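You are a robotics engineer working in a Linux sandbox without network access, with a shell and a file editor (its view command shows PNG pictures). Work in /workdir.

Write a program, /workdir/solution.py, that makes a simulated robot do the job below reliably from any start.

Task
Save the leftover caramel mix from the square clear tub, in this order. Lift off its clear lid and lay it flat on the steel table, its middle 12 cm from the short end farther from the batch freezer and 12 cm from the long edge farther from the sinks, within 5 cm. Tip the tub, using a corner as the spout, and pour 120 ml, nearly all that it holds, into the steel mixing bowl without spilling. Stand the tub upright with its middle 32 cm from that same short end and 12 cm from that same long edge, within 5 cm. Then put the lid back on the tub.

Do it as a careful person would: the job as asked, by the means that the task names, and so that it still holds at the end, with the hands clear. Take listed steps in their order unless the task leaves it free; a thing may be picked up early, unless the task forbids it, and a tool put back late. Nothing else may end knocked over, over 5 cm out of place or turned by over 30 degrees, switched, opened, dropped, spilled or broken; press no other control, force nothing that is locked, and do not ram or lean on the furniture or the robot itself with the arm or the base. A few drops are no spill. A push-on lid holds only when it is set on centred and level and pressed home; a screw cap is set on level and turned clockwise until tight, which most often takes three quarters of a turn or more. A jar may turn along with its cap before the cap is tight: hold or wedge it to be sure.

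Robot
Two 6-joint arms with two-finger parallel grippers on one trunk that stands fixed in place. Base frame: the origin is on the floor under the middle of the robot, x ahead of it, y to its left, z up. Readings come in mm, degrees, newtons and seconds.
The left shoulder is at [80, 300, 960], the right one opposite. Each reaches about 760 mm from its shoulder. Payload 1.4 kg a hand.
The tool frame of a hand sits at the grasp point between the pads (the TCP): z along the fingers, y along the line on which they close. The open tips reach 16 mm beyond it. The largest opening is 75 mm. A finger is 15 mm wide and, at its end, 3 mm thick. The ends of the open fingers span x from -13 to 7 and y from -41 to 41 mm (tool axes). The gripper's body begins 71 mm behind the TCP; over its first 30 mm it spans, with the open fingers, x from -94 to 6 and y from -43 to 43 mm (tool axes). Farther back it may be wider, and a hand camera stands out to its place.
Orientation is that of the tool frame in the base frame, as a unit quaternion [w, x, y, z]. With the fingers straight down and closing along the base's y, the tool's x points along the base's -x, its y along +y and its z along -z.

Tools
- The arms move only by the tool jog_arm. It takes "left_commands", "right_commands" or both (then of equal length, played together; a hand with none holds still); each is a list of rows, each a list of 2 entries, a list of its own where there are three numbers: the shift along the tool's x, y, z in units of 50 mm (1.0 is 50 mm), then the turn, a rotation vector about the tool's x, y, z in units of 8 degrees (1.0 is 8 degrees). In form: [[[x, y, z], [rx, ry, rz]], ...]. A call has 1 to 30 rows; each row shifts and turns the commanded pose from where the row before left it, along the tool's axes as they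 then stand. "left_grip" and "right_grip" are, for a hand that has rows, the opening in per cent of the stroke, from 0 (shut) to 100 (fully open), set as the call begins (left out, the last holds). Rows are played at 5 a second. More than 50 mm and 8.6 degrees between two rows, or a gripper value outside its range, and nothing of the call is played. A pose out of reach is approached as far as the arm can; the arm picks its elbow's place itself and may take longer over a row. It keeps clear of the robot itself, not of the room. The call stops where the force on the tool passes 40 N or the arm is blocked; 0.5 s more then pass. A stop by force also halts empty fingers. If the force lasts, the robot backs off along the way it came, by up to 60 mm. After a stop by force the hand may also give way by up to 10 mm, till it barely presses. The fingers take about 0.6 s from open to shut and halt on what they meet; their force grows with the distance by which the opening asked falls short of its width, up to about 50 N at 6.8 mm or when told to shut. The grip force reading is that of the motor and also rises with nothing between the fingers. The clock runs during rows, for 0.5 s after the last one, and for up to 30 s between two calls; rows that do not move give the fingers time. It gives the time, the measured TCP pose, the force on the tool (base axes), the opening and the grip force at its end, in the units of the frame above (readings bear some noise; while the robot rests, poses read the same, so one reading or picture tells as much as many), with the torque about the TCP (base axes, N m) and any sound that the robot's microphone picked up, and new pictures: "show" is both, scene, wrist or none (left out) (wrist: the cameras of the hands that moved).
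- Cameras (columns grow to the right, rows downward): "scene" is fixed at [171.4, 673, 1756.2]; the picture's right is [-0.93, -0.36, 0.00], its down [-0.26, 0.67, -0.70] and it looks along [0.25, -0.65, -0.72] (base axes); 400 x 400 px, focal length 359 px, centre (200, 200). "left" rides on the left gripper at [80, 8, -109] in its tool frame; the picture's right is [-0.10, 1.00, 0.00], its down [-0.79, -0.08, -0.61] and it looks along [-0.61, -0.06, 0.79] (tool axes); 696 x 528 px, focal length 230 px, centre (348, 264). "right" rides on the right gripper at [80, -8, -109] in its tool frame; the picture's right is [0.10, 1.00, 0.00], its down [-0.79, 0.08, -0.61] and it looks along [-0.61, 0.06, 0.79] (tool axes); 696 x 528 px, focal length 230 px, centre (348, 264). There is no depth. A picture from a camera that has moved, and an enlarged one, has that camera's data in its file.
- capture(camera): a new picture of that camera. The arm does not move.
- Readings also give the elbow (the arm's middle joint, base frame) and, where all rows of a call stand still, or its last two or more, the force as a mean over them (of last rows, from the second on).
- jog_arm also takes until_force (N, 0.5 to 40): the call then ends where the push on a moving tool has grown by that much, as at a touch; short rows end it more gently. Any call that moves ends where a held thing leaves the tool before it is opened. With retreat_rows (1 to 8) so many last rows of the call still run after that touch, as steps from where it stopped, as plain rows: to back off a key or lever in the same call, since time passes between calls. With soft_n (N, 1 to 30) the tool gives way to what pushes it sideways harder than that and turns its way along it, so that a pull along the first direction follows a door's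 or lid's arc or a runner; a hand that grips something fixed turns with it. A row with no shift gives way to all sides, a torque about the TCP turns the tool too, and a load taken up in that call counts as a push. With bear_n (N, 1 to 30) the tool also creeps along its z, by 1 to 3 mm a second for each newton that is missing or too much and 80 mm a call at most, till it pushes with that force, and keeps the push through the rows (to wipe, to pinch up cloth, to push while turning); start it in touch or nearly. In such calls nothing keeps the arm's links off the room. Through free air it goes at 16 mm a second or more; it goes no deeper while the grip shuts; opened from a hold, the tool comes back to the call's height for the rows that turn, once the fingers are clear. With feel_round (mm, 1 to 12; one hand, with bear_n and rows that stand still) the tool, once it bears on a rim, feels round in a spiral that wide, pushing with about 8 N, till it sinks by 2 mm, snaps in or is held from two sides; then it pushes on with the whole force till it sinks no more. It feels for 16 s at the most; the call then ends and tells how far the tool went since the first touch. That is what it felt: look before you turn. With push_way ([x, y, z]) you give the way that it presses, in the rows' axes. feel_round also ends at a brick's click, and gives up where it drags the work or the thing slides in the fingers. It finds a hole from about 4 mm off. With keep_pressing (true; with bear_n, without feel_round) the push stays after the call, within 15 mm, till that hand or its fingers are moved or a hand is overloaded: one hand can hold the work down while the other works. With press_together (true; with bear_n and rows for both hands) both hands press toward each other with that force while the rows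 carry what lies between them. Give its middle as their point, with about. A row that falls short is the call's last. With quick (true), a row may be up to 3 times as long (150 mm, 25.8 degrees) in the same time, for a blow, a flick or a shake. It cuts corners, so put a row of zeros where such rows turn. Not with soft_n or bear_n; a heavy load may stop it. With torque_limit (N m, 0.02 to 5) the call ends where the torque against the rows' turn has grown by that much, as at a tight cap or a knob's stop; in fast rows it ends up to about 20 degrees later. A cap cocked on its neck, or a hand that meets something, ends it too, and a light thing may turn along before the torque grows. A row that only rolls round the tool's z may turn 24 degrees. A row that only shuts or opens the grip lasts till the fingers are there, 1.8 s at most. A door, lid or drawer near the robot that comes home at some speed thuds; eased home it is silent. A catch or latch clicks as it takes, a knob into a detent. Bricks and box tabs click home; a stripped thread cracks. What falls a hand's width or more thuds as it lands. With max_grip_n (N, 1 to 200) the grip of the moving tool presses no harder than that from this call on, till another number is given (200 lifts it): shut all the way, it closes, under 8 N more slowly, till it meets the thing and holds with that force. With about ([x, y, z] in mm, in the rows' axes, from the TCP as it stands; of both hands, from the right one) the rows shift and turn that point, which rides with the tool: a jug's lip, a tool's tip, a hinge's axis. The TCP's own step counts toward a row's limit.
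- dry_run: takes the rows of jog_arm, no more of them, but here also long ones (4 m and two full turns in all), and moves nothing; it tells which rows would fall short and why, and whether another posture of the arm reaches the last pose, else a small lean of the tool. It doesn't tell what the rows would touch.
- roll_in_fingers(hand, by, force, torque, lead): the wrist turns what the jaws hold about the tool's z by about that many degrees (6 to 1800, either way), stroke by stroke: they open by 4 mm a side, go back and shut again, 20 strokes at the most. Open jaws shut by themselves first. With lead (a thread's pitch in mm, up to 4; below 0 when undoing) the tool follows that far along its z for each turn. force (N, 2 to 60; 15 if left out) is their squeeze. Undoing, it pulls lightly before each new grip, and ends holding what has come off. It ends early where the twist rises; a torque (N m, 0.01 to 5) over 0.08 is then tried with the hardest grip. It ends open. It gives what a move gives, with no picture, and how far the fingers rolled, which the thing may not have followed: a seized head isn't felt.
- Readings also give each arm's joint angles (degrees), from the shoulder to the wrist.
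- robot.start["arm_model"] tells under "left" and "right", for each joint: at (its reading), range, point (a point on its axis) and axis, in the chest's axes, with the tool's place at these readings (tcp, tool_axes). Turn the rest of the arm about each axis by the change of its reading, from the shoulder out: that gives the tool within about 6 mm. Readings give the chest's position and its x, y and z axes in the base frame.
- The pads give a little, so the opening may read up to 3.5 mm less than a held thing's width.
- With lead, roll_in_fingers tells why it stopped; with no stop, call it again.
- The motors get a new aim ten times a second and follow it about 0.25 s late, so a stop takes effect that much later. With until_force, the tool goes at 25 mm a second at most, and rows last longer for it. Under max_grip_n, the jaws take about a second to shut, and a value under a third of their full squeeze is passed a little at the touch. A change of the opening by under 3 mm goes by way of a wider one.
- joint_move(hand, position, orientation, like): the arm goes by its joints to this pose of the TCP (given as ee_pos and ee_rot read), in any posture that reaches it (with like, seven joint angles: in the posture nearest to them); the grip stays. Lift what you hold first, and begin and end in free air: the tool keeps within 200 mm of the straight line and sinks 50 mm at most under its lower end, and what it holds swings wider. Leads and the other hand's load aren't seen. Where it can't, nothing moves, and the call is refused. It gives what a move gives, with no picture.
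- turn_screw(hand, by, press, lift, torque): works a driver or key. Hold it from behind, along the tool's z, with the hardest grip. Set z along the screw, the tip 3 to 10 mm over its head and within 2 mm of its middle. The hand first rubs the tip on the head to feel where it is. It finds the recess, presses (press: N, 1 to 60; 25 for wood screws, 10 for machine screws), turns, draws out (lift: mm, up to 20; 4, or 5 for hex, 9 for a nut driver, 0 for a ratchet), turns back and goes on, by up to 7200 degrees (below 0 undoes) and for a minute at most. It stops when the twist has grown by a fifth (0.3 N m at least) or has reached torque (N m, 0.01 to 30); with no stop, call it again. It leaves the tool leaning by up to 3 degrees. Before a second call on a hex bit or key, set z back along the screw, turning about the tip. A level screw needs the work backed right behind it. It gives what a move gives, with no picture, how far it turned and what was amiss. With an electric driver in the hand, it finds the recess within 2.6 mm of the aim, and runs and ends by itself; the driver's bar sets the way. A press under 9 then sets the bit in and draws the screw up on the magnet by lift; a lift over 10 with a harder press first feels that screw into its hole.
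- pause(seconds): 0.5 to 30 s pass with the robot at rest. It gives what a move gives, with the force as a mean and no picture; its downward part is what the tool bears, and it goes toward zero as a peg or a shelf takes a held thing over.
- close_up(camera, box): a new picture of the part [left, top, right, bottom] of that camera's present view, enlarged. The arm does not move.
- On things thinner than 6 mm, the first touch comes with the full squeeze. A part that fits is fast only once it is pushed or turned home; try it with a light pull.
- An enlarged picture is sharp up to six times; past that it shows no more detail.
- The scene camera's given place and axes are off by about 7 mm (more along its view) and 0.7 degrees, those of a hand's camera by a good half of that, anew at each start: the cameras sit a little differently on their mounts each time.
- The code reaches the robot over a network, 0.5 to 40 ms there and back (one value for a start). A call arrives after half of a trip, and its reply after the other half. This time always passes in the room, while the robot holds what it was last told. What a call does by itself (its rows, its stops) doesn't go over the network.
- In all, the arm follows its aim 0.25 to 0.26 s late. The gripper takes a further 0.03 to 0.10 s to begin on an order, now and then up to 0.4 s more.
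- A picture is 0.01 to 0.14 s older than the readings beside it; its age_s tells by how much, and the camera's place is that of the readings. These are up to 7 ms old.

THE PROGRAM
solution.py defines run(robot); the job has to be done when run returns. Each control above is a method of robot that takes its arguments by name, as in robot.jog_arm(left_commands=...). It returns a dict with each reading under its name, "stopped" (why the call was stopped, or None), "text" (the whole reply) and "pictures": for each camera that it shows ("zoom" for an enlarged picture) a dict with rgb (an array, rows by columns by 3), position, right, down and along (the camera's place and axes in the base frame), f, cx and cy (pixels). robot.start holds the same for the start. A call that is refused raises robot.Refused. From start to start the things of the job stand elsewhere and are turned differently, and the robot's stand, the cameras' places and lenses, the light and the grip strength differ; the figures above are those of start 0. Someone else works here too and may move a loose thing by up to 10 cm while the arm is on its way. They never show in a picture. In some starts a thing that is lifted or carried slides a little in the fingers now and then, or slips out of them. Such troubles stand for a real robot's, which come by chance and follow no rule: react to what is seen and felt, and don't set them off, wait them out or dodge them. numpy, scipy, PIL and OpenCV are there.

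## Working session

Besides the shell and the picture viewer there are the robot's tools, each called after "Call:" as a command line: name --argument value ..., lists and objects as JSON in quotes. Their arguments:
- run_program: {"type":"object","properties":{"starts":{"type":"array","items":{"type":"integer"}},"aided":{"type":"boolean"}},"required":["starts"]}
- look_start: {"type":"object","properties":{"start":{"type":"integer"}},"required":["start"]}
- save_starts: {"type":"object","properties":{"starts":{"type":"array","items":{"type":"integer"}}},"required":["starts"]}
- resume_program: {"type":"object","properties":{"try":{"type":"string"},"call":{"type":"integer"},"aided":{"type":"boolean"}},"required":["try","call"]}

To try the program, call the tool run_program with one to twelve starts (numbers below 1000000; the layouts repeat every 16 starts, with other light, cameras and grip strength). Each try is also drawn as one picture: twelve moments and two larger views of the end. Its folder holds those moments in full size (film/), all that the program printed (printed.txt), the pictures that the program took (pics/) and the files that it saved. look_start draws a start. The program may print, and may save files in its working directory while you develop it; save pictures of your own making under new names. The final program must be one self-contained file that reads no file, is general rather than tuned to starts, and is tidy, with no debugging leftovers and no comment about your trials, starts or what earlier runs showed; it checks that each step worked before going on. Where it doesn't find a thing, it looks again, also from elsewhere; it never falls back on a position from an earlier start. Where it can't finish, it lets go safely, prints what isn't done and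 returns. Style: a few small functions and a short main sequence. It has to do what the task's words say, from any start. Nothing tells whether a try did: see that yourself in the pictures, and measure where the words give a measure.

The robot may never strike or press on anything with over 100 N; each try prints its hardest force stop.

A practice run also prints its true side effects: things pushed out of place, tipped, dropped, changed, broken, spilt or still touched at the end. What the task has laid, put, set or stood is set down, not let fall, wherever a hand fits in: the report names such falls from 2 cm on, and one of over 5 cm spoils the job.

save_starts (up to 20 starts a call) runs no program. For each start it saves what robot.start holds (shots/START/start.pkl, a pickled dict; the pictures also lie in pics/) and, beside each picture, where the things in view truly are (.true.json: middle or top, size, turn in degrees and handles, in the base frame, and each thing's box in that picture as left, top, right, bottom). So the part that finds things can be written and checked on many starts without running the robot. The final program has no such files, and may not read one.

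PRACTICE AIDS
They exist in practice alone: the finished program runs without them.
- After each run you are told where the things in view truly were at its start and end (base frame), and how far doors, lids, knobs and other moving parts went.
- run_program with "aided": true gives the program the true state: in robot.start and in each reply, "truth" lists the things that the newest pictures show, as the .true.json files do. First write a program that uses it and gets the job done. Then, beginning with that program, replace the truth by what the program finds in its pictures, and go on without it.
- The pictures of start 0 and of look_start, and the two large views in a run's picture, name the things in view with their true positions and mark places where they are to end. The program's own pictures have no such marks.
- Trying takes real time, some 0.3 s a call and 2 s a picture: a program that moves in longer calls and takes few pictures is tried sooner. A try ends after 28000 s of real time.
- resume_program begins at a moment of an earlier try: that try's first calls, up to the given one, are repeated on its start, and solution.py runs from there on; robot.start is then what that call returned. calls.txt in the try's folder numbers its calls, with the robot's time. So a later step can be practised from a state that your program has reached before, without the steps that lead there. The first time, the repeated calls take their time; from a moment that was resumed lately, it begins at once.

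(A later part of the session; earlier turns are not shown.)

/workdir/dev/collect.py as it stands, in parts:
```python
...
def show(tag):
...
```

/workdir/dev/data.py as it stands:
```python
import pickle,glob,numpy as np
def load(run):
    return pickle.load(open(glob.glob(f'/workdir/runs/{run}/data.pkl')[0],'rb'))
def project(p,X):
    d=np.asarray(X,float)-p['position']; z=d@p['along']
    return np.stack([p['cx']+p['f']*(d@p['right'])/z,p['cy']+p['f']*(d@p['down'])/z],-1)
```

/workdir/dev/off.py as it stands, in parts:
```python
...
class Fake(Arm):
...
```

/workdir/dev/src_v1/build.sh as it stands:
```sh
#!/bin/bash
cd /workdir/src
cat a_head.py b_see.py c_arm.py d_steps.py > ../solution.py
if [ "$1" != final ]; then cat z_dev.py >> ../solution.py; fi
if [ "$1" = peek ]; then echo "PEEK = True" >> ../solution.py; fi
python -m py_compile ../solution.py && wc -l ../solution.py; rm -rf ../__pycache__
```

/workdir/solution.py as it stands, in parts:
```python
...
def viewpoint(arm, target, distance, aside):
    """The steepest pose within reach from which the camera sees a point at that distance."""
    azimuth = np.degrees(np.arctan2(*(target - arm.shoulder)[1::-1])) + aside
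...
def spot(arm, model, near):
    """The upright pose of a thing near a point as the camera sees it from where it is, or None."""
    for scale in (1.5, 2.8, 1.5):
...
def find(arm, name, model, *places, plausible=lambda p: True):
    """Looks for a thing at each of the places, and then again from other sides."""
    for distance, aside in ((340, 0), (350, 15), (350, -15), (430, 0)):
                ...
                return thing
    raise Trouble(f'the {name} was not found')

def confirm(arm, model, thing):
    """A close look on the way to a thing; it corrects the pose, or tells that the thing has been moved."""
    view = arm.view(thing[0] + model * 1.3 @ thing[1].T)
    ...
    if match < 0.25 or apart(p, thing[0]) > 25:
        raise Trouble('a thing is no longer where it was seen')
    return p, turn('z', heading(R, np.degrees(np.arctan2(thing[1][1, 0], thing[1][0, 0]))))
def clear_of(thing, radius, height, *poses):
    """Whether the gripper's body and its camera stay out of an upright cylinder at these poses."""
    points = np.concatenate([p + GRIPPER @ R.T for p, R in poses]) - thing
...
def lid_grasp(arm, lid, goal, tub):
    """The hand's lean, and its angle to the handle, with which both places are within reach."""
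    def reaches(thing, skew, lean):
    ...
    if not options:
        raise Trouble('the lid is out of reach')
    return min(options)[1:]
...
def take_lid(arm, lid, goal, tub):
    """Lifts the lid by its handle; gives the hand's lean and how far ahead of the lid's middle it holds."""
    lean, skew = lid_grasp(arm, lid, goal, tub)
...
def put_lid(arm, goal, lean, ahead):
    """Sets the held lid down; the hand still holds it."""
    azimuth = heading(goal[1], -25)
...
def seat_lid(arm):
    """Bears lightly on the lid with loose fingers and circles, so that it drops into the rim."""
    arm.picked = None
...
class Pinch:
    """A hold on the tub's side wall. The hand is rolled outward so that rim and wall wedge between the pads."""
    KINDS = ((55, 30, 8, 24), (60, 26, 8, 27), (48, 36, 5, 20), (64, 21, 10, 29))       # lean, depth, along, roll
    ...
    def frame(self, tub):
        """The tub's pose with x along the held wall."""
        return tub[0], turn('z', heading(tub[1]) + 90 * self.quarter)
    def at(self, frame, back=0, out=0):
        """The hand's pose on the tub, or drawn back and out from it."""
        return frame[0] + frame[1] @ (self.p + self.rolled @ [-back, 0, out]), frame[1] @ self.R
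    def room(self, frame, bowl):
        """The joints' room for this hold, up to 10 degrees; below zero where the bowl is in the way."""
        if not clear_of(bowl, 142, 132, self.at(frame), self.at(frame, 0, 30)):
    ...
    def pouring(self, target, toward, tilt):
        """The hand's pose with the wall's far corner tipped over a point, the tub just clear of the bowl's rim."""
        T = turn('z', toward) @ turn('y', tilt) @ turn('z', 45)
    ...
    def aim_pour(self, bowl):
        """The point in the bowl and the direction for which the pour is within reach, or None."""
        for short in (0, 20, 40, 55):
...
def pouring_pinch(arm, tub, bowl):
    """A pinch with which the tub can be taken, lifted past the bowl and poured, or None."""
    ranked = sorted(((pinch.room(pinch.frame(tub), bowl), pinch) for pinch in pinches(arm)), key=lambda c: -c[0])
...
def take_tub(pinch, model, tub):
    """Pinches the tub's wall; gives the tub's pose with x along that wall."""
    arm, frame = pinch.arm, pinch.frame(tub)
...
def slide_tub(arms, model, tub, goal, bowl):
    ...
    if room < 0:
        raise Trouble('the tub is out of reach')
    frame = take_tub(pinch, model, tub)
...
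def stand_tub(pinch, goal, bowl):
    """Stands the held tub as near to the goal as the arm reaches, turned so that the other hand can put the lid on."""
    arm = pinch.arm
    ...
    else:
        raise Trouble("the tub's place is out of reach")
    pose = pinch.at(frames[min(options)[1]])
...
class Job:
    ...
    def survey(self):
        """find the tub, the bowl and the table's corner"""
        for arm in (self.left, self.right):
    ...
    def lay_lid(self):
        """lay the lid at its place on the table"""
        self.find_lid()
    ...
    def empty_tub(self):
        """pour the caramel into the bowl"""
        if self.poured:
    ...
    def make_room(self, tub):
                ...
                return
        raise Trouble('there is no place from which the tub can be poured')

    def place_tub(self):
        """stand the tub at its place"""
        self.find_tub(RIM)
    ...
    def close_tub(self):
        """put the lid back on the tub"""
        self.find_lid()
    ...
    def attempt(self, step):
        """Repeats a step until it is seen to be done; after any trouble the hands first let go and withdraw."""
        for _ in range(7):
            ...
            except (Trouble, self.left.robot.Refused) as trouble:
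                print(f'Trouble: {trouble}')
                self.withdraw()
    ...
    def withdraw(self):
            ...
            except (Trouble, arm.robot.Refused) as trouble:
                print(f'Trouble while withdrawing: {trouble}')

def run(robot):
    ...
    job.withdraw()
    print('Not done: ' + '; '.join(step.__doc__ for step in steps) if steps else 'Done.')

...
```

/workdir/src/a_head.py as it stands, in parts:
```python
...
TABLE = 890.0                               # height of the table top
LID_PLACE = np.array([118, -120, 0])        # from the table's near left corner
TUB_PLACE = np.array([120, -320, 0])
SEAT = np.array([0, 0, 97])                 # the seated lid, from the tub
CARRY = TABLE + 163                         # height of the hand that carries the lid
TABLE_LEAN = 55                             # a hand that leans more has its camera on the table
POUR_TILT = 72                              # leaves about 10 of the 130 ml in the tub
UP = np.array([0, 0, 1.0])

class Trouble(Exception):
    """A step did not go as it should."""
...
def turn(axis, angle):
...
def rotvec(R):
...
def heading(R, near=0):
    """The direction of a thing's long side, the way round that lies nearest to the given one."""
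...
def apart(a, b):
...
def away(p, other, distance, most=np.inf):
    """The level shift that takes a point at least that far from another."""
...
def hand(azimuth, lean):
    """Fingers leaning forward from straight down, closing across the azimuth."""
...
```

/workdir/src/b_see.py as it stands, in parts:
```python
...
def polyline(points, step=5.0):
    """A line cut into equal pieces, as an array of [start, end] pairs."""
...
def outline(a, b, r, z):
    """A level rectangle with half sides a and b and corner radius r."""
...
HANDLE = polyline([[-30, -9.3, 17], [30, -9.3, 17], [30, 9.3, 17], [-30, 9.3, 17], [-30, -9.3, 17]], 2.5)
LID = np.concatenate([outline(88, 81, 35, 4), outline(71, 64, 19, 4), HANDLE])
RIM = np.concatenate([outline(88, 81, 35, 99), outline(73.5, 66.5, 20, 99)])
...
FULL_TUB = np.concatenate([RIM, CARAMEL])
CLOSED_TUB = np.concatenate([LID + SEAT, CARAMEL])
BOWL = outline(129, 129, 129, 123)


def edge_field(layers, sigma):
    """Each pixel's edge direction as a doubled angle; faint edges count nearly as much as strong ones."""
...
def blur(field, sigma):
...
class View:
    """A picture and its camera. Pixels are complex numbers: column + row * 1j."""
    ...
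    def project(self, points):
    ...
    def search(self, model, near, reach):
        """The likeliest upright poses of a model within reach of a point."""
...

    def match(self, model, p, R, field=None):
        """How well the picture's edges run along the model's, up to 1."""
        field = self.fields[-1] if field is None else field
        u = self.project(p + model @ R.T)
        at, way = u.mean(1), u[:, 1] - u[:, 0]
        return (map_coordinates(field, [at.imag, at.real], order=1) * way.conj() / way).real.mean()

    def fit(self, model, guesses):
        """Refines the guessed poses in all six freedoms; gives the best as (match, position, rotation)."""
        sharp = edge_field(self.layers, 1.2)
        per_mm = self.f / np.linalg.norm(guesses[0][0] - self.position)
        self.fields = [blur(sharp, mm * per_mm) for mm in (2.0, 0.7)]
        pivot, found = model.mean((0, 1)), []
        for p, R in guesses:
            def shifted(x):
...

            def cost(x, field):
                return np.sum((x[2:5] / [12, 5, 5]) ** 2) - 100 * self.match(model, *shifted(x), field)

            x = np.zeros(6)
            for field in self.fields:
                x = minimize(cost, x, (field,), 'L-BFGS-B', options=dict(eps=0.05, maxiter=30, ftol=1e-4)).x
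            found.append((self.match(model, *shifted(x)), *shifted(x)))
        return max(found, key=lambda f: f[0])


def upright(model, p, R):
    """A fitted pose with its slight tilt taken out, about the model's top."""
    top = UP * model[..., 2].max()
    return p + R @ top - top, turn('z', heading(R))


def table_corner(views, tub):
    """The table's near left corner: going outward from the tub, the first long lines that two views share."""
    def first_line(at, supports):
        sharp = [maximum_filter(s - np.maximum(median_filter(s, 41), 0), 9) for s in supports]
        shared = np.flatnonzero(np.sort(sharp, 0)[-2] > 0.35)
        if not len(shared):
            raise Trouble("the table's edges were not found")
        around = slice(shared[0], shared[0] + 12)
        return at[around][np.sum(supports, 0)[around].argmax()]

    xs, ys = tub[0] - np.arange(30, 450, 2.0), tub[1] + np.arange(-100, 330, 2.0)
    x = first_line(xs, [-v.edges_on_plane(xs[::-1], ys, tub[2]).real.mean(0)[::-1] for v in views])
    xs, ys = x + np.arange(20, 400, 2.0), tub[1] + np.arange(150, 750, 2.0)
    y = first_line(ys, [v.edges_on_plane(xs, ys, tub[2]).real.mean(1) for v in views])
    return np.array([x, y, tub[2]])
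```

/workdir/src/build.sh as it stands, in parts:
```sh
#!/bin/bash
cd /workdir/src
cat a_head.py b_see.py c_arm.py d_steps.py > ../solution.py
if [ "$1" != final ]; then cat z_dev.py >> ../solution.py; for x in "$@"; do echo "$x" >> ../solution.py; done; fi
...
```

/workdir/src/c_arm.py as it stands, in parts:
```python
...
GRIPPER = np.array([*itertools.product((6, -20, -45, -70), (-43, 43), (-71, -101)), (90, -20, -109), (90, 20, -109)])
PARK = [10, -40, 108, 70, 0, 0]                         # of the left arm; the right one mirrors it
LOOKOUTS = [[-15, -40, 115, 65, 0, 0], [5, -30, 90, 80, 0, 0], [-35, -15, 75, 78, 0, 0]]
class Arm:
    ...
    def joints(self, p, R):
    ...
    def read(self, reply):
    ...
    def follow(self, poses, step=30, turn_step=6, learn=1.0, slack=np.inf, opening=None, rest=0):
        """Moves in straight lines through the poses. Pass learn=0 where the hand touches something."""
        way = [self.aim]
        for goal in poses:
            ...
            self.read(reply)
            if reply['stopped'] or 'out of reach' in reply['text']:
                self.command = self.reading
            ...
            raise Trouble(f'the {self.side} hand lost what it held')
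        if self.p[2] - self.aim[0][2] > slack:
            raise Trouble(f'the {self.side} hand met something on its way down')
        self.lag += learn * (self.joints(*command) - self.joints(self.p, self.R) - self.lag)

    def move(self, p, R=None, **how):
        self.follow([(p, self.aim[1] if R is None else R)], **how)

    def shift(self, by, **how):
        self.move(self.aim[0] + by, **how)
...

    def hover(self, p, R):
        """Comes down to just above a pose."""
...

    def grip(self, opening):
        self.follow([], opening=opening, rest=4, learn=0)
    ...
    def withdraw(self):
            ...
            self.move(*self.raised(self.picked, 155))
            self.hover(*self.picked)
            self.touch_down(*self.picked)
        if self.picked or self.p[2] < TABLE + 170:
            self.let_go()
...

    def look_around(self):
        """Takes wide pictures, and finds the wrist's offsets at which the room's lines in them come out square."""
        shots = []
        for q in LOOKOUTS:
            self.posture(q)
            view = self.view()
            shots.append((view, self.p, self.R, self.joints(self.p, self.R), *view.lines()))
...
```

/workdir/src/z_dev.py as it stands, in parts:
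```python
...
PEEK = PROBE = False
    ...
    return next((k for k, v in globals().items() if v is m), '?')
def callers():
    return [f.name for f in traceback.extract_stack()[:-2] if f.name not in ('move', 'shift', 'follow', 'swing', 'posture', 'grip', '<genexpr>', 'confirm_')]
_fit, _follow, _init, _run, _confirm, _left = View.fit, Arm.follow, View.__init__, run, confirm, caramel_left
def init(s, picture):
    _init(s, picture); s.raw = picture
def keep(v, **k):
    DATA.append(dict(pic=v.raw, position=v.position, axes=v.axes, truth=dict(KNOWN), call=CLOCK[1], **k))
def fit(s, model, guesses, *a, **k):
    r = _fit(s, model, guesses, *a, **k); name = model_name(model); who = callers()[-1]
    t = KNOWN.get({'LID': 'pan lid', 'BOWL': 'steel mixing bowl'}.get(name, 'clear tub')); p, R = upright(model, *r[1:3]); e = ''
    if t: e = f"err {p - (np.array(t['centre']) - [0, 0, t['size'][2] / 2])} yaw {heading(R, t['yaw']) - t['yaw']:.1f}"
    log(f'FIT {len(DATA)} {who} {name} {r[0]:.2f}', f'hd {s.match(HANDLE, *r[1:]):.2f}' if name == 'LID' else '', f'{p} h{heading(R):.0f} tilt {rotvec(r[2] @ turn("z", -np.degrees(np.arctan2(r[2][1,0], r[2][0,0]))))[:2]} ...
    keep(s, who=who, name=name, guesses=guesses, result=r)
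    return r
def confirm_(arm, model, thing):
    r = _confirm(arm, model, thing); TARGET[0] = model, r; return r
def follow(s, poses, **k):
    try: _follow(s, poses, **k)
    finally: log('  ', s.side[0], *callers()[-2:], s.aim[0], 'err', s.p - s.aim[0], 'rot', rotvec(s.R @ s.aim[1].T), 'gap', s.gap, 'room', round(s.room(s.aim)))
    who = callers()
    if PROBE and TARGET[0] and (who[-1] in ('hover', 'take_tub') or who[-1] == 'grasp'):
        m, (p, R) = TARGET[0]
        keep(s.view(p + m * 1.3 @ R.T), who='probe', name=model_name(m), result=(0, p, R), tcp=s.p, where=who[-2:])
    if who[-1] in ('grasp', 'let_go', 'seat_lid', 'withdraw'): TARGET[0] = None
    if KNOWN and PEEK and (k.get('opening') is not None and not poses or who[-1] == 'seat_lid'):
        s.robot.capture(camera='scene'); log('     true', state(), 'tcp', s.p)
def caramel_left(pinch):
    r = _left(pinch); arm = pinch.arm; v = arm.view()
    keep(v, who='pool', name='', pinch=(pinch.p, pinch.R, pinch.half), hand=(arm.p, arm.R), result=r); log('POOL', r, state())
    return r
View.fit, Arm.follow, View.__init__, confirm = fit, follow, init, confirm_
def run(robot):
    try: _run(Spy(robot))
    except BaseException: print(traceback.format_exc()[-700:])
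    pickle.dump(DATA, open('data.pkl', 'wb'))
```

View /workdir/pics/a.png

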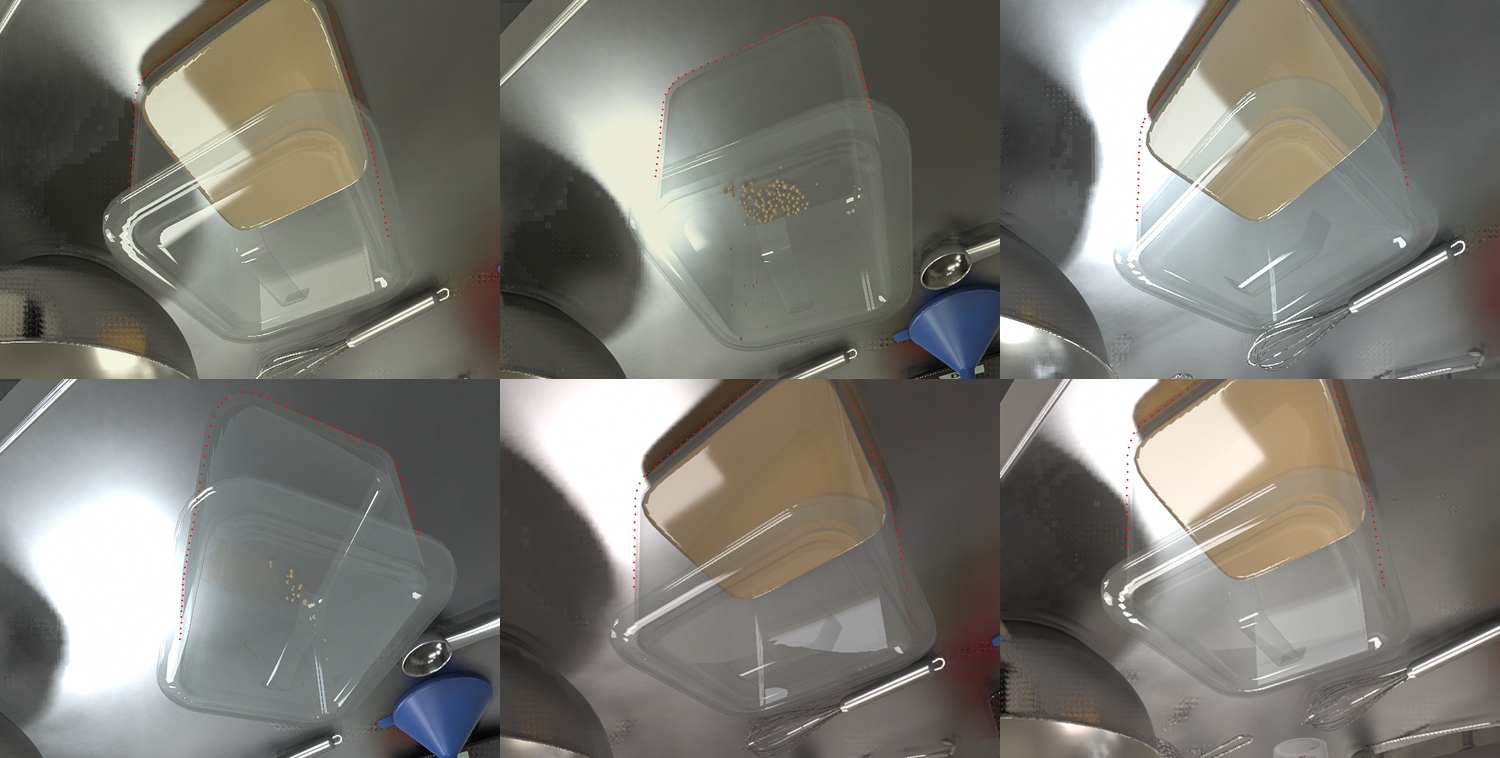

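```bash
cd /workdir; grep -h REPLY runs/019_*/log.txt | cut -c1-260 | sort -k4 | uniq -f3 | head; cp -r src dev/src_v2
python - <<'E'
import re
def sub(f,a,b):
    s=open(f).read(); assert s.count(a)==1,(f,a,s.count(a)); open(f,'w').write(s.replace(a,b))
A,B,C='src/a_head.py','src/b_see.py','src/c_arm.py'
sub(A,"""POUR_TILT = 72                              # leaves about 10 of the 130 ml in the tub
""","""FULL, REST = 130, 10                        # ml in the tub before and after pouring
""")
sub(B,"""BOWL = outline(129, 129, 129, 123)
""","""BODY = np.concatenate([outline(67, 60, 20, 6), outline(68.5, 61.5, 20, 11), outline(72.5, 65.5, 20, 80)])[:, 0]
BOWL = outline(129, 129, 129, 123)
""")
sub(B,"""    def match(self, model, p, R, field=None):
        \"\"\"How well the picture's edges run along the model's, up to 1.\"\"\"
        field = self.fields[-1] if field is None else field
        u = self.project(p + model @ R.T)
        at, way = u.mean(1), u[:, 1] - u[:, 0]
        return (map_coordinates(field, [at.imag, at.real], order=1) * way.conj() / way).real.mean()
""","""    def focus(self, p):
        \"\"\"Prepares a coarse and a fine edge field for things at a point's distance.\"\"\"
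        sharp = edge_field(self.layers, 1.2)
        self.fields = [blur(sharp, mm * self.f / np.linalg.norm(p - self.position)) for mm in (2.0, 0.7)]

    def match(self, model, p, R, fine=True):
        \"\"\"How well the picture's edges run along the model's, up to 1.\"\"\"
        u = self.project(p + model @ R.T)
        at, way = u.mean(-1), u[..., 1] - u[..., 0]
        return (map_coordinates(self.fields[fine], [at.imag, at.real], order=1) * way.conj() / way).real.mean(-1)
""")
sub(B,"""        sharp = edge_field(self.layers, 1.2)
        per_mm = self.f / np.linalg.norm(guesses[0][0] - self.position)
        self.fields = [blur(sharp, mm * per_mm) for mm in (2.0, 0.7)]
""","""        self.focus(guesses[0][0])
""")
sub(B,"""            def cost(x, field):
                return np.sum((x[2:5] / [12, 5, 5]) ** 2) - 100 * self.match(model, *shifted(x), field)

            x = np.zeros(6)
            for field in self.fields:
                x = minimize(cost, x, (field,),""","""            def cost(x, fine):
                return np.sum((x[2:5] / [12, 5, 5]) ** 2) - 100 * self.match(model, *shifted(x), fine)

            x = np.zeros(6)
            for fine in (False, True):
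                x = minimize(cost, x, (fine,),""")
sub(B,"""        return max(found, key=lambda f: f[0])

""","""        return max(found, key=lambda f: f[0])

    def tub_offset(self, p, R):
        \"\"\"How far from a pose the tub stands, judged by its outline below the rim, which no lid hides.\"\"\"
        u = self.project(p + BODY @ R.T)
        hull = BODY[cv2.convexHull(np.float32(np.c_[u.real, u.imag]), returnPoints=False).ravel()]
        line = polyline(np.r_[hull, hull[:1]])
        shifts = np.mgrid[-105:106:1.5, -105:106:1.5, 0:1].reshape(3, -1).T
        distances = np.linalg.norm(shifts, axis=1)
        self.focus(p)
        matches = self.match(line[line[..., 2].max(1) < 75], (p + shifts)[:, None, None], R)
        return distances[np.argmax(matches - np.minimum(distances, 15) / 150)]

    def caramel_area(self, point):
        \"\"\"The area in square mm of the caramel-coloured patch at a point.\"\"\"
        rgb = cv2.GaussianBlur(self.rgb, (0, 0), 1).astype(float)
        warmth = (rgb[..., 0] - rgb[..., 2]) / (rgb.sum(2) + 30)
        patches = cv2.connectedComponents(np.uint8(warmth > np.median(warmth) + 0.055), connectivity=4)[1]
        mm = np.linalg.norm(point - self.position) / self.f
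        rows, columns = np.indices(patches.shape)
        near = patches[(np.abs(columns + 1j * rows - self.project(point)) * mm < 25) & (patches > 0)]
        return (patches == np.bincount(near).argmax()).sum() * mm ** 2 if len(near) else 0

""")
sub(C,"PARK = [10, -40, 108, 70, 0, 0]  ","PARK = [-15, -40, 108, 70, 0, 0] ")
sub(C,"""            if reply['stopped'] or 'out of reach' in reply['text']:""","""            if reply['stopped'] or poses and 'out of reach' in reply['text']:""")
sub(C,"""        if self.p[2] - self.aim[0][2] > slack:
            raise Trouble(f'the {self.side} hand met something on its way down')
        self.lag += learn * (self.joints(*command) - self.joints(self.p, self.R) - self.lag)

    def move(self, p, R=None, **how):
        self.follow([(p, self.aim[1] if R is None else R)], **how)
""","""        if self.p[2] - self.aim[0][2] > slack:
            return False
        self.lag += learn * (self.joints(*command) - self.joints(self.p, self.R) - self.lag)
        return True

    def move(self, p, R=None, **how):
        return self.follow([(p, self.aim[1] if R is None else R)], **how)
""")
sub(C,'''        """Moves in straight lines through the poses. Pass learn=0 where the hand touches something."""
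''','''        """Moves in straight lines through the poses; gives False if the hand is held up by more than the slack.

        Pass learn=0 where the hand touches something.
        """
''')
s=open(C).read(); a=s.index("    def hover("); b=s.index("    def grip(")
s=s[:a]+'''    def lower(self, p, R):
        """Comes down on a pose in ever smaller steps, and a little beyond; tells whether the hand met something."""
        self.move(*self.raised((p, R), 60), step=20, learn=0.8)
        self.move(*self.raised((p, R), 42), step=8, learn=0.8, slack=16)
        free = all(self.move(*self.raised((p, R), h), step=8, learn=0.8, slack=5 + h / 5) for h in (28, 16))
        return not (free and all(self.move(p + UP * h, R, learn=0, slack=5) for h in range(8, -21, -4)))

'''+s[b:]
s=s.replace("""            self.hover(*self.picked)
            self.touch_down(*self.picked)
""","""            self.lower(*self.picked)
""").replace('''    def look_around(self):
''','''    def look_around(self, aside):
''').replace("            self.posture(q)\n","            self.posture(np.add(q, [aside, 0, 0, -aside / 2, 0, 0]))\n")
open(C,'w').write(s)
E
cat > src/d_steps.py <<'E'
# ---------------------------------------------------------------- finding things

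def viewpoint(arm, target, distance, aside):
    """The steepest pose within reach from which the camera sees a point at that distance."""
    azimuth = np.degrees(np.arctan2(*(target - arm.shoulder)[1::-1])) + aside
    for down in range(55, 10, -5):
        R = hand(azimuth, 81 - down)
        p = target - turn('z', azimuth) @ turn('y', down) @ [distance, 0, 0] - R @ arm.eye.position
        if arm.room((p, R)) > 5:
            break
    return p, R


def spot(arm, model, near):
    """The upright pose of a thing near a point as the camera sees it from where it is, or None."""
    for scale in (1.5, 2.8, 1.5):
        view = arm.view(near + model * [scale, scale, 1])
        match, p, R = view.fit(model, view.search(model, near, 80 * scale))
        if model is LID:
            match = min(match, 2 * view.match(HANDLE, p, R))
        if scale > 2:
            near = np.r_[p[:2], near[2]]
        elif match > 0.42 and apart(p, near) < 45:
            return upright(model, p, R)
    return None


def find(arm, name, model, *places, plausible=lambda p: True):
    """Looks for a thing at each of the places, and then again from other sides."""
    for distance, aside in ((340, 0), (350, 15), (350, -15), (430, 0)):
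        for near in places:
            arm.swing(*viewpoint(arm, near + model.mean((0, 1)) * 0.8, distance, aside))
            thing = spot(arm, model, near)
            if thing and plausible(thing[0]):
                return thing
    raise Trouble(f'the {name} was not found')


def confirm(arm, model, thing):
    """A close look on the way to a thing; it corrects the pose, or tells that the thing has been moved."""
    view = arm.view(thing[0] + model * 1.3 @ thing[1].T)
    fits = [view.fit(model, guesses) for guesses in ([thing], view.search(model, thing[0], 110))]
    match, p, R = max(fits, key=lambda fit: fit[0] + 0.08 * (apart(fit[1], thing[0]) < 25))
    p, R = upright(model, p, R)
    if match < 0.25 or apart(p, thing[0]) > 25:
        raise Trouble('a thing is no longer where it was seen')
    return p, turn('z', heading(R, np.degrees(np.arctan2(thing[1][1, 0], thing[1][0, 0]))))


def tub_offset(arm, tub):
    return arm.view(tub[0] + BODY * [2.2, 2.2, 1] @ tub[1].T).tub_offset(*tub)


def watch(arm, model, near):
    """Parks an arm with its camera on the tub; gives a check that the tub still stands where it does now."""
    arm.posture(PARK)
    tub = spot(arm, model, near)

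    def check():
        if tub and tub_offset(arm, tub) > 22:
            raise Trouble('the tub has been moved')
    return check


def clear_of(thing, radius, height, *poses):
    """Whether the gripper's body and its camera stay out of an upright cylinder at these poses."""
    points = np.concatenate([p + GRIPPER @ R.T for p, R in poses]) - thing
    return ((np.hypot(points[:, 0], points[:, 1]) > radius) | (points[:, 2] > height)).all()


# ---------------------------------------------------------------- the lid

def on_tub(lid):
    return lid[2] > TABLE + 50


def lid_grasp(arm, lid, goal, tub):
    """The hand's lean, and its angle to the handle, with which both places are within reach."""
    def reaches(thing, skew, lean):
        R = hand(heading(thing[1], -25) + skew, lean)
        low, high = (thing[0] + UP * 13, R), (thing[0] + UP * 50, R)
        return arm.room(low, high) > 3 and (on_tub(thing[0]) or clear_of(tub, 115, 110, low))

    options = [(lean + 1.5 * max(lean - TABLE_LEAN, 0) + abs(skew), lean, skew)
               for lean in range(45, 80 if on_tub(lid[0]) else TABLE_LEAN + 1, 2)
               if reaches(goal, 0, min(lean, TABLE_LEAN)) for skew in range(-40, 41, 5) if reaches(lid, skew, lean)]
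    if not options:
        raise Trouble('the lid is out of reach')
    return min(options)[1:]


def take_lid(arm, lid, goal, tub):
    """Lifts the lid by its handle; gives the hand's lean and how far ahead of the lid's middle it holds."""
    lean, skew = lid_grasp(arm, lid, goal, tub)
    azimuth = heading(lid[1], -25) + skew
    arm.move(*arm.raised((lid[0] + turn('z', azimuth) @ [-65, 0, 0], hand(azimuth, min(lean, 50))), 100), opening=70)
    lid = confirm(arm, LID, lid)
    azimuth = heading(lid[1], azimuth - skew) + skew
    p = lid[0] + UP * 16
    arm.lower(p, hand(azimuth, lean))
    arm.grasp(12, 24)
    ahead = (turn('z', -azimuth) @ (arm.p - p))[0]
    arm.move(p + UP * 25, step=8)
    if not on_tub(p):
        arm.shift(away(p, tub, 215), step=10)
    arm.move(*arm.raised(arm.aim, CARRY - arm.aim[0][2]), step=15)
    return min(lean, TABLE_LEAN), ahead


def put_lid(arm, goal, lean, ahead):
    """Sets the held lid down; the hand still holds it."""
    azimuth = heading(goal[1], -25)
    p, R = goal[0] + turn('z', azimuth) @ [ahead, 0, 16], hand(azimuth, lean)
    arm.move(*arm.raised((p, R), CARRY - p[2]))
    if not arm.lower(p, R):
        raise Trouble('the lid met nothing to rest on')


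def seat_lid(arm):
    """Bears lightly on the lid with loose fingers and circles, so that it drops into the rim."""
    arm.picked = None
    arm.grip(25)
    p, R = arm.aim[0] - UP * 4, arm.aim[1]
    radii = np.r_[np.linspace(8, 18, 10), np.linspace(18, 8, 10)]
    circle = [p + turn('z', 40 * k) @ [r, 0, 0] for k, r in enumerate(radii)]
    arm.follow([(at, R) for at in [p, *circle, p]], learn=0)


# ---------------------------------------------------------------- the tub

class Pinch:
    """A hold on the tub's side wall. The hand is rolled outward so that rim and wall wedge between the pads."""
    LIFTING = (55, 30, 8, 24), (60, 26, 8, 27), (48, 36, 5, 20), (64, 21, 10, 29)       # lean, depth, along, roll
    SLIDING = *LIFTING, (58, 26, -30, 26)

    def __init__(self, arm, quarter, kind):
        lean, depth, along, roll = kind
        self.arm, self.quarter, self.half = arm, quarter, np.array((81, 88) if quarter % 2 else (88, 81))
        self.rolled = turn('x', -arm.sign * roll)
        self.p = np.array([along, arm.sign * (self.half[1] - 8), 100]) - self.rolled @ UP * depth
        self.R = self.rolled @ hand(0, lean)

    def frame(self, tub):
        """The tub's pose with x along the held wall."""
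        return tub[0], turn('z', heading(tub[1]) + 90 * self.quarter)

    def at(self, frame, back=0, out=0):
        """The hand's pose on the tub, or drawn back and out from it."""
        return frame[0] + frame[1] @ (self.p + self.rolled @ [-back, 0, out]), frame[1] @ self.R

    def room(self, frame, bowl):
        """The joints' room for this hold, up to 10 degrees; below zero where the bowl is in the way."""
        if not clear_of(bowl, 142, 132, self.at(frame), self.at(frame, 0, 30)):
            return -1
        return min(self.arm.room(self.at(frame), self.at(frame, 0, 65), self.at(frame, 80, 110)), 10)

    def pouring(self, target, toward, tilt):
        """The hand's pose with the wall's far corner tipped over a point, the tub just clear of the bowl's rim."""
        T = turn('z', toward) @ turn('y', tilt) @ turn('z', 45)
        spout = np.r_[(self.half - 14) * [1, -1], 100]
        corners = np.array([[60, -57, 0], [60, 57, 0], [-60, -57, 0], [80, -77, 100]])
        height = 155 + max(45 - tilt, 0) / 2 - ((corners - spout) @ T.T)[:, 2].min()
        return self.at((target + turn('z', toward) @ [-15, 0, height] - T @ spout, T))

    def aim_pour(self, bowl):
        """The point in the bowl and the direction for which the pour is within reach, or None."""
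        for short in (0, 20, 40, 55):
            target = bowl - [short, 0, 0]
            room, toward = max((self.arm.room(*(self.pouring(target, toward, t) for t in (10, 45, 92))), toward)
                               for toward in range(-115, -40, 5))
            if room > 4:
                return target, toward
        return None


def pinches(arm, kinds):
    return [Pinch(arm, quarter, kind) for kind in kinds for quarter in (0, 1, -1)]


def pouring_pinch(arm, tub, bowl):
    """A pinch with which the tub can be taken, lifted past the bowl and poured, or None."""
    ranked = sorted(((c.room(c.frame(tub), bowl), c) for c in pinches(arm, Pinch.LIFTING)), key=lambda c: -c[0])
    return next((c for room, c in ranked if room > 3 and apart(tub[0], bowl) > 245 and c.aim_pour(bowl)), None)


def take_tub(pinch, model, tub):
    """Pinches the tub's wall; gives the tub's pose with x along that wall."""
    arm, frame = pinch.arm, pinch.frame(tub)
    arm.move(*pinch.at(frame, 80, 110), opening=42)
    p, R = confirm(arm, model, tub)
    frame = p, R @ tub[1].T @ frame[1]
    arm.move(*arm.raised(pinch.at(frame, 0, 85), 0))
    arm.move(*arm.raised(pinch.at(frame, 0, 58), 0), step=10, learn=0.7)
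    if not all(arm.move(*pinch.at(frame, 0, out), step=10, learn=learn, slack=16) for out, learn in ((8, 0.7), (0, 0))):
        raise Trouble('the fingers came down on the tub')
    arm.grasp(10, 22)
    return frame


def slide_tub(arm, model, tub, by, angle, bowl):
    """Slides and turns the tub on the table; gives False if this arm cannot reach."""
    def moved(frame):
        return frame[0] + by * [1, 1, 0], turn('z', angle) @ frame[1]

    room, pinch = max(((min(c.room(c.frame(tub), bowl), c.room(moved(c.frame(tub)), bowl)), c)
                       for c in pinches(arm, Pinch.SLIDING)), key=lambda c: c[0])
    if room > 3:
        arm.move(*pinch.at(moved(take_tub(pinch, model, tub))), step=8, turn_step=3, learn=0)
        arm.let_go()
    return room > 3


def lift_tub(arm):
    start = arm.aim
    for height in (20, 40, 70, 100, 155):
        arm.move(*arm.raised(start, height), step=12)


def hold_over_bowl(pinch, bowl):
    """Brings the tub over the bowl, tilted short of pouring, and follows the bowl if it has been moved."""
    for _ in range(3):
        aim = pinch.aim_pour(bowl)
        if not aim:
            break
        pinch.arm.follow([pinch.pouring(*aim, t) for t in (10, 25, 40)], step=20, turn_step=4)
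        pinch.arm.move(*pinch.pouring(*aim, 45), step=15, turn_step=2)
        seen = spot(pinch.arm, BOWL, bowl)
        if not seen:
            break
        if apart(seen[0], bowl) < 22:
            return bowl, aim
        bowl = np.r_[seen[0][:2], bowl[2]]
    raise Trouble('the tub could not be brought over the bowl')


def tip(pinch, aim, tilt):
    """Tips the tub slowly, lets it run and brings it back to where nothing flows."""
    arm = pinch.arm
    for t in (55, 65, tilt - 6, tilt):
        arm.move(*pinch.pouring(*aim, t), step=10, turn_step=1.5)
    arm.robot.pause(seconds=5)
    arm.follow([pinch.pouring(*aim, t) for t in (65, 50)], step=20, turn_step=4)
    arm.move(*pinch.pouring(*aim, 45), step=15, turn_step=2)


def caramel_left(pinch):
    """The ml in the tilted tub, from the size of the pool in its lowest corner."""
    arm = pinch.arm
    arm.robot.pause(seconds=2)
    pool = arm.p + arm.R @ pinch.R.T @ (np.r_[(pinch.half - 35) * [1, -1], 15] - pinch.p)
    return FULL * (arm.view().caramel_area(pool) / 7200) ** 1.4


def stand_tub(pinch, goal, bowl):
    """Stands the held tub as near to the goal as the arm reaches, turned so that the other hand can put the lid on."""
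    arm = pinch.arm
    for shift in sorted(itertools.product(range(-200, 101, 10), range(-150, 41, 10), [0]), key=np.linalg.norm):
        frames = [(goal + shift, turn('z', azimuth)) for azimuth in range(-40, 75, 5)]
        options = [(abs(heading(frame[1] @ turn('z', 90 * pinch.quarter), -20) + 20) - 2 * room, k)
                   for k, frame in enumerate(frames) for room in [pinch.room(frame, bowl)] if room > 4]
        if options and apart(goal + shift, bowl) > 235:
            break
    else:
        raise Trouble("the tub's place is out of reach")
    pose = pinch.at(frames[min(options)[1]])
    arm.move(*arm.raised(pose, 160))
    arm.lower(*pose)
    arm.let_go()
    return goal + shift


# ---------------------------------------------------------------- the job

def first_sight(view, model, near):
    return view.fit(model, view.search(model, np.array([*near, TABLE]), 220))[1]


class Job:
    """The steps. Each one looks, acts, and returns whether it then sees its work done.

    Places are kept as the left camera sees them; the right one sees them shifted by self.shift.
    """

    def __init__(self, robot):
        self.left, self.right = Arm(robot, 'left'), Arm(robot, 'right')
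        self.tub = self.lid = self.bowl = self.corner = self.pinch = None
        self.shift, self.caramel, self.asides = np.zeros(3), FULL, itertools.cycle((0, 8, -8))

    def survey(self):
        """find the tub, the bowl and the table's corner"""
        for arm in (self.left, self.right):
            if arm.p[2] < TABLE + 80:
                arm.move(np.r_[arm.p[0] - 15, arm.p[1], TABLE + 80])
            arm.posture(PARK)
        aside = next(self.asides)
        self.bowl = first_sight(self.right.look_around(aside)[1], BOWL, (520, -280))
        self.right.posture(PARK)
        views = self.left.look_around(aside)
        self.tub = find(self.left, 'tub', CLOSED_TUB, first_sight(views[2], CLOSED_TUB, (520, 20)))
        self.corner = table_corner(views, self.tub[0])
        self.lid = self.tub[0] + SEAT, self.tub[1]
        return True

    @property
    def tub_model(self):
        return FULL_TUB if self.caramel > FULL / 2 else RIM

    def find_lid(self):
        tub = self.tub[0]
        self.lid = find(self.left, 'lid', LID, self.lid[0], tub + SEAT, tub + [0, 170, 0], self.corner + LID_PLACE, tub,
                        plausible=lambda p: apart(p, tub) < 130 if on_tub(p) else apart(p, tub) > 100)
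        if on_tub(self.lid[0]):
            self.tub = self.lid[0] - SEAT, self.lid[1]

    def find_tub(self):
        near = np.r_[self.tub[0][:2], self.corner[2]]
        self.tub = find(self.left, 'tub', self.tub_model, near, near - [0, 150, 0])

    def lid_to_table(self):
        goal = self.corner + LID_PLACE
        goal = goal + away(goal, self.tub[0], 190, 30), np.eye(3)
        put_lid(self.left, goal, *take_lid(self.left, self.lid, goal, self.tub[0]))
        self.lid = goal
        self.left.let_go()
        self.find_lid()

    def lay_lid(self):
        """lay the lid at its place on the table"""
        self.find_lid()
        self.lid_to_table()
        return not on_tub(self.lid[0]) and apart(self.lid[0], self.corner + LID_PLACE) < 38

    def slide(self, by, angle):
        """Slides the tub with the left hand, or else with the right one."""
        if not slide_tub(self.left, self.tub_model, self.tub, by, angle, self.bowl - self.shift):
            self.left.posture(PARK)
            tub = find(self.right, 'tub', self.tub_model, self.tub[0] + self.shift)
            if not slide_tub(self.right, self.tub_model, tub, by, angle, self.bowl):
                raise Trouble('the tub is out of reach')
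            self.right.posture(PARK)
        self.tub = self.tub[0] + by, self.tub[1]

    def make_room(self, tub):
        """Slides the tub by as little as lets the right hand take it and pour."""
        moves = itertools.product(range(-120, 61, 20), range(0, 161, 20), range(-30, 31, 15))
        for x, y, angle in sorted(moves, key=lambda move: np.linalg.norm(np.multiply(move, [1, 1, 2]))):
            by, R = np.array([x, y, 0]), turn('z', angle) @ tub[1]
            if self.tub[0][0] + x > self.corner[0] + 75 and apart(self.tub[0] + by, self.lid[0]) > 195 and \
                    all(pouring_pinch(self.right, (tub[0] + by + d, R), self.bowl) for d in ([0, -18, 0], [12, 0, 0])):
                return self.slide(by, angle)
        raise Trouble('there is no place from which the tub can be poured')

    def pour(self):
        """Tips the held tub farther each time, by what the pool in it shows, until the rest is small."""
        pinch, tilt = self.pinch, 80
        self.bowl, aim = hold_over_bowl(pinch, self.bowl)
        while self.caramel > REST + 4 and tilt < 100 and self.right.room(pinch.pouring(*aim, tilt)) > 0:
            tip(pinch, aim, tilt)
            self.caramel = caramel_left(pinch)
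            tilt += np.clip(7 * (np.cbrt(self.caramel) - np.cbrt(REST)), 2, 8)
        self.right.follow([pinch.pouring(*aim, t) for t in (25, 10)], step=20, turn_step=5)

    def empty_tub(self):
        """pour the caramel into the bowl"""
        if self.caramel <= REST + 4:
            return True
        self.find_tub()
        check = watch(self.left, self.tub_model, self.tub[0])
        self.bowl = find(self.right, 'bowl', BOWL, self.bowl, self.tub[0] - [0, 300, 0])[0]
        tub = find(self.right, 'tub', self.tub_model, np.r_[self.tub[0][:2], self.bowl[2]])
        check()
        self.shift = np.clip(tub[0] - self.tub[0], -45, 45)
        self.pinch = pouring_pinch(self.right, tub, self.bowl)
        if not self.pinch:
            self.right.posture(PARK)
            self.make_room(tub)
            return False
        self.bowl[2] = take_tub(self.pinch, self.tub_model, tub)[0][2]
        check()
        lift_tub(self.right)
        self.pour()
        if self.caramel > REST + 4:
            raise Trouble(f'about {self.caramel:.0f} ml are still in the tub')
        return True

    def tub_in_place(self):
        self.find_tub()
        return apart(self.tub[0], self.corner + TUB_PLACE) < 30 and -55 < heading(self.tub[1], -20) < 15

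    def place_tub(self):
        """stand the tub at its place"""
        goal = self.corner + TUB_PLACE
        if self.right.picked:
            place = stand_tub(self.pinch, np.r_[(goal + self.shift)[:2], self.bowl[2]], self.bowl)
            self.tub = place - self.shift, self.tub[1]
            self.right.posture(PARK)
        else:
            self.find_tub()
            angle = heading(self.tub[1], -20)
            self.slide(goal - self.tub[0], np.clip(angle, -40, 0) - angle)
        return self.tub_in_place()

    def close_tub(self):
        """put the lid back on the tub"""
        self.find_lid()
        if on_tub(self.lid[0]):
            self.lid_to_table()
        if not (self.tub_in_place() or self.place_tub()):
            return False
        check = watch(self.right, RIM, self.tub[0] + self.shift)
        seat = self.tub[0] + SEAT, self.tub[1]
        put_lid(self.left, seat, *take_lid(self.left, self.lid, seat, self.tub[0]))
        check()
        self.lid = seat
        seat_lid(self.left)
        self.left.let_go()
        self.find_lid()
        seated = on_tub(self.lid[0]) and tub_offset(self.left, self.tub) < 6.5
        return seated and apart(self.tub[0], self.corner + TUB_PLACE) < 42

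    def attempt(self, step):
        """Repeats a step until it is seen to be done; after any trouble the hands first let go and withdraw."""
        for _ in range(6):
            try:
                if step():
                    return True
            except (Trouble, self.left.robot.Refused) as trouble:
                print(f'Trouble: {trouble}')
                self.withdraw()
        return False

    def withdraw(self):
        for arm in (self.left, self.right):
            try:
                arm.withdraw()
            except (Trouble, arm.robot.Refused) as trouble:
                print(f'Trouble while withdrawing: {trouble}')


def run(robot):
    job = Job(robot)
    steps = [job.survey, job.lay_lid, job.empty_tub, job.place_tub, job.close_tub]
    while steps and job.attempt(steps[0]):
        steps.pop(0)
    job.withdraw()
    print('Not done: ' + '; '.join(step.__doc__ for step in steps) if steps else 'Done.')
E
python - <<'E'
s=open('/workdir/src/z_dev.py').read()
a=s.index("def callers")
s=s[:a]+'''def callers():
    return [f.name for f in traceback.extract_stack()[:-2] if f.name not in ('move', 'shift', 'follow', 'swing', 'posture', 'grip', '<genexpr>', '<listcomp>')]
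_fit, _follow, _init, _run, _left, _off, _put = View.fit, Arm.follow, View.__init__, run, caramel_left, View.tub_offset, put_lid
def init(s, picture):
    _init(s, picture); s.raw = picture
def keep(v, **k):
    DATA.append(dict(pic=v.raw, position=v.position, axes=v.axes, truth=dict(KNOWN), call=CLOCK[1], **k))
def fit(s, model, guesses, *a, **k):
    r = _fit(s, model, guesses, *a, **k); name = model_name(model); who = '.'.join(callers()[-2:])
    t = KNOWN.get({'LID': 'pan lid', 'BOWL': 'steel mixing bowl'}.get(name, 'clear tub')); p, R = upright(model, *r[1:3]); e = ''
    if t: e = f"err {p - (np.array(t['centre']) - [0, 0, t['size'][2] / 2])} yaw {heading(R, t['yaw']) - t['yaw']:.1f}"
    log(f'FIT {len(DATA)} {who} {name} {r[0]:.2f}', f'hd {s.match(HANDLE, *r[1:]):.2f}' if name == 'LID' else '', f'{p} h{heading(R):.0f}', e)
    keep(s, who=who, name=name, guesses=guesses, result=r)
    return r
def off(s, p, R):
    r = _off(s, p, R); log(f'OFFSET {len(DATA)} {r:.1f}', state()); keep(s, who='offset', name='', result=(r, p, R)); return r
def follow(s, poses, **k):
    try: r = _follow(s, poses, **k)
    finally: log('  ', s.side[0], *callers()[-2:], s.aim[0], 'err', s.p - s.aim[0], 'rot', rotvec(s.R @ s.aim[1].T), 'gap', s.gap, 'room', round(s.room(s.aim)))
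    who = callers()
    if KNOWN and PEEK and (k.get('opening') is not None and not poses or who[-1] == 'seat_lid'):
        s.robot.capture(camera='scene'); log('TRUE', who[-1], state(), 'tcp', s.p)
    return r
def caramel_left(pinch):
    r = _left(pinch); arm = pinch.arm
    log(f'POOL {r:.1f}', state(), {k: v for k, v in KNOWN.get('clear tub', {}).items() if k not in ('name', 'centre', 'size', 'yaw', 'tilt', 'box')})
    return r
ERR = None
def put_lid(arm, goal, *a):
    log('PUT', goal[0], round(heading(goal[1])), a)
    if ERR and on_tub(goal[0]):
        e = ERR.pop(0); log('ERR', e); goal = goal[0] + [*e[:2], 0], turn('z', e[2]) @ goal[1]
    _put(arm, goal, *a)
View.fit, Arm.follow, View.__init__, View.tub_offset = fit, follow, init, off
def run(robot):
    try: _run(Spy(robot))
    except BaseException: print(traceback.format_exc()[-700:])
    pickle.dump(DATA, open('data.pkl', 'wb'))
'''
open('/workdir/src/z_dev.py','w').write(s)
E
src/build.sh "PEEK = True"
cd dev; python - <<'E'
exec(open('off.py').read())
for side in ('left','right'):
    a=Fake(side); p,R=a.pose(np.multiply(PARK,[a.sign,1,1,1,1,1])); c=p+R@a.eye.position
    ax=R@np.array([[-0.1*a.sign,1,0],[-.79,-.08*a.sign,-.61],[-.61,-.06*a.sign,.79]]).T
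    print(side,p,c,[ (lambda d:(int(348+230*d[0]/d[2]),int(264+230*d[1]/d[2])))((np.array(t)-c)@ax) for t in ((450,150,900),(450,50,900),(650,150,900),(430,-60,900),(650,-20,900))])
E
```

```text
[228 324.2] REPLY left joints allow a turn about the tool's z of: [120.0, -120.0] / stopped in row 4 (left hand): the held thing left the tool; the commanded pose is now the measured one
951 ../solution.py
left [ 237.1  252.5 1101.8] [ 111.3  294.5 1129.3] [(325, 174), (276, 187), (358, 215), (222, 195), (299, 226)]
right [ 237.1 -252.5 1101.8] [ 111.3 -294.5 1129.3] [(498, 208), (461, 199), (434, 234), (421, 181), (383, 224)]
```

```bash
cd /workdir/dev; python - <<'E'
exec(open('off.py').read())
a=Fake('right')
for q in ([10,-40,108,70,0,0],[-10,-30,72,80,0,0],[-10,-40,75,80,0,0],[-10,-25,60,80,0,0],[-10,-30,60,80,0,0],[-35,-15,75,78,0,0]):
    p,R=a.pose(np.multiply(q,[a.sign,1,1,1,1,1])); c=p+R@a.eye.position
    ax=R@np.array([[-0.1*a.sign,1,0],[-.79,-.08*a.sign,-.61],[-.61,-.06*a.sign,.79]]).T
    print(q,p,c,[ (lambda d:(int(348+230*d[0]/d[2]),int(264+230*d[1]/d[2])))((np.array(t)-c)@ax) for t in ((450,150,900),(450,50,900),(650,150,900),(430,-60,900),(650,-20,900),(400,-180,900))])
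E
```

```text
[10, -40, 108, 70, 0, 0] [ 240.6 -331.8 1101.8] [ 108.8 -316.7 1129.3] [(715, 165), (634, 165), (585, 219), (562, 156), (504, 217), (482, 143)]
[-10, -30, 72, 80, 0, 0] [ 245.2 -267.3 1246.5] [ 113.8 -298.6 1236.4] [(574, 64), (528, 48), (482, 121), (481, 15), (422, 106), (415, -40)]
[-10, -40, 75, 80, 0, 0] [ 198.9 -275.5 1256.2] [  69.7 -306.4 1229.8] [(578, 35), (532, 19), (486, 91), (484, -14), (426, 76), (418, -69)]
[-10, -25, 60, 80, 0, 0] [ 256.2 -265.4 1293.3] [ 127.  -296.3 1266.8] [(628, -25), (575, -50), (506, 60), (523, -103), (439, 40), (446, -201)]
[-10, -30, 60, 80, 0, 0] [ 226.9 -270.6 1307.6] [ 100.5 -301.  1269.7] [(644, -66), (590, -93), (515, 27), (536, -153), (445, 6), (456, -264)]
[-35, -15, 75, 78, 0, 0] [ 274.8 -149.6 1181.7] [ 171.  -232.1 1209.1] [(412, 167), (380, 145), (352, 197), (341, 105), (298, 172), (274, 26)]
```

```bash
cd /workdir; sed -i 's/^PARK = \[-15, -40, 108, 70, 0, 0\] /PARK = [-10, -26, 80, 82, 0, 0]  /' src/c_arm.py; grep -n '^PARK' src/c_arm.py; src/build.sh "PEEK = True"
cat > dev/show.sh <<'E'
#!/bin/bash
# usage: show.sh run [pattern]
for d in /workdir/runs/$1*; do echo "== $(basename $d)"; grep -v '^\[[ 0-9.]*\]    [lr] ' $d/log.txt | grep -E "${2:-.}" | sed -E 's/ \| steel.*t[0-9]+//; s/ +/ /g' | cut -c1-${3:-170}; done
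E
chmod +x dev/show.sh
```

```text
9:PARK = [-10, -26, 80, 82, 0, 0]                         # of the left arm; the right one mirrors it
951 ../solution.py
```

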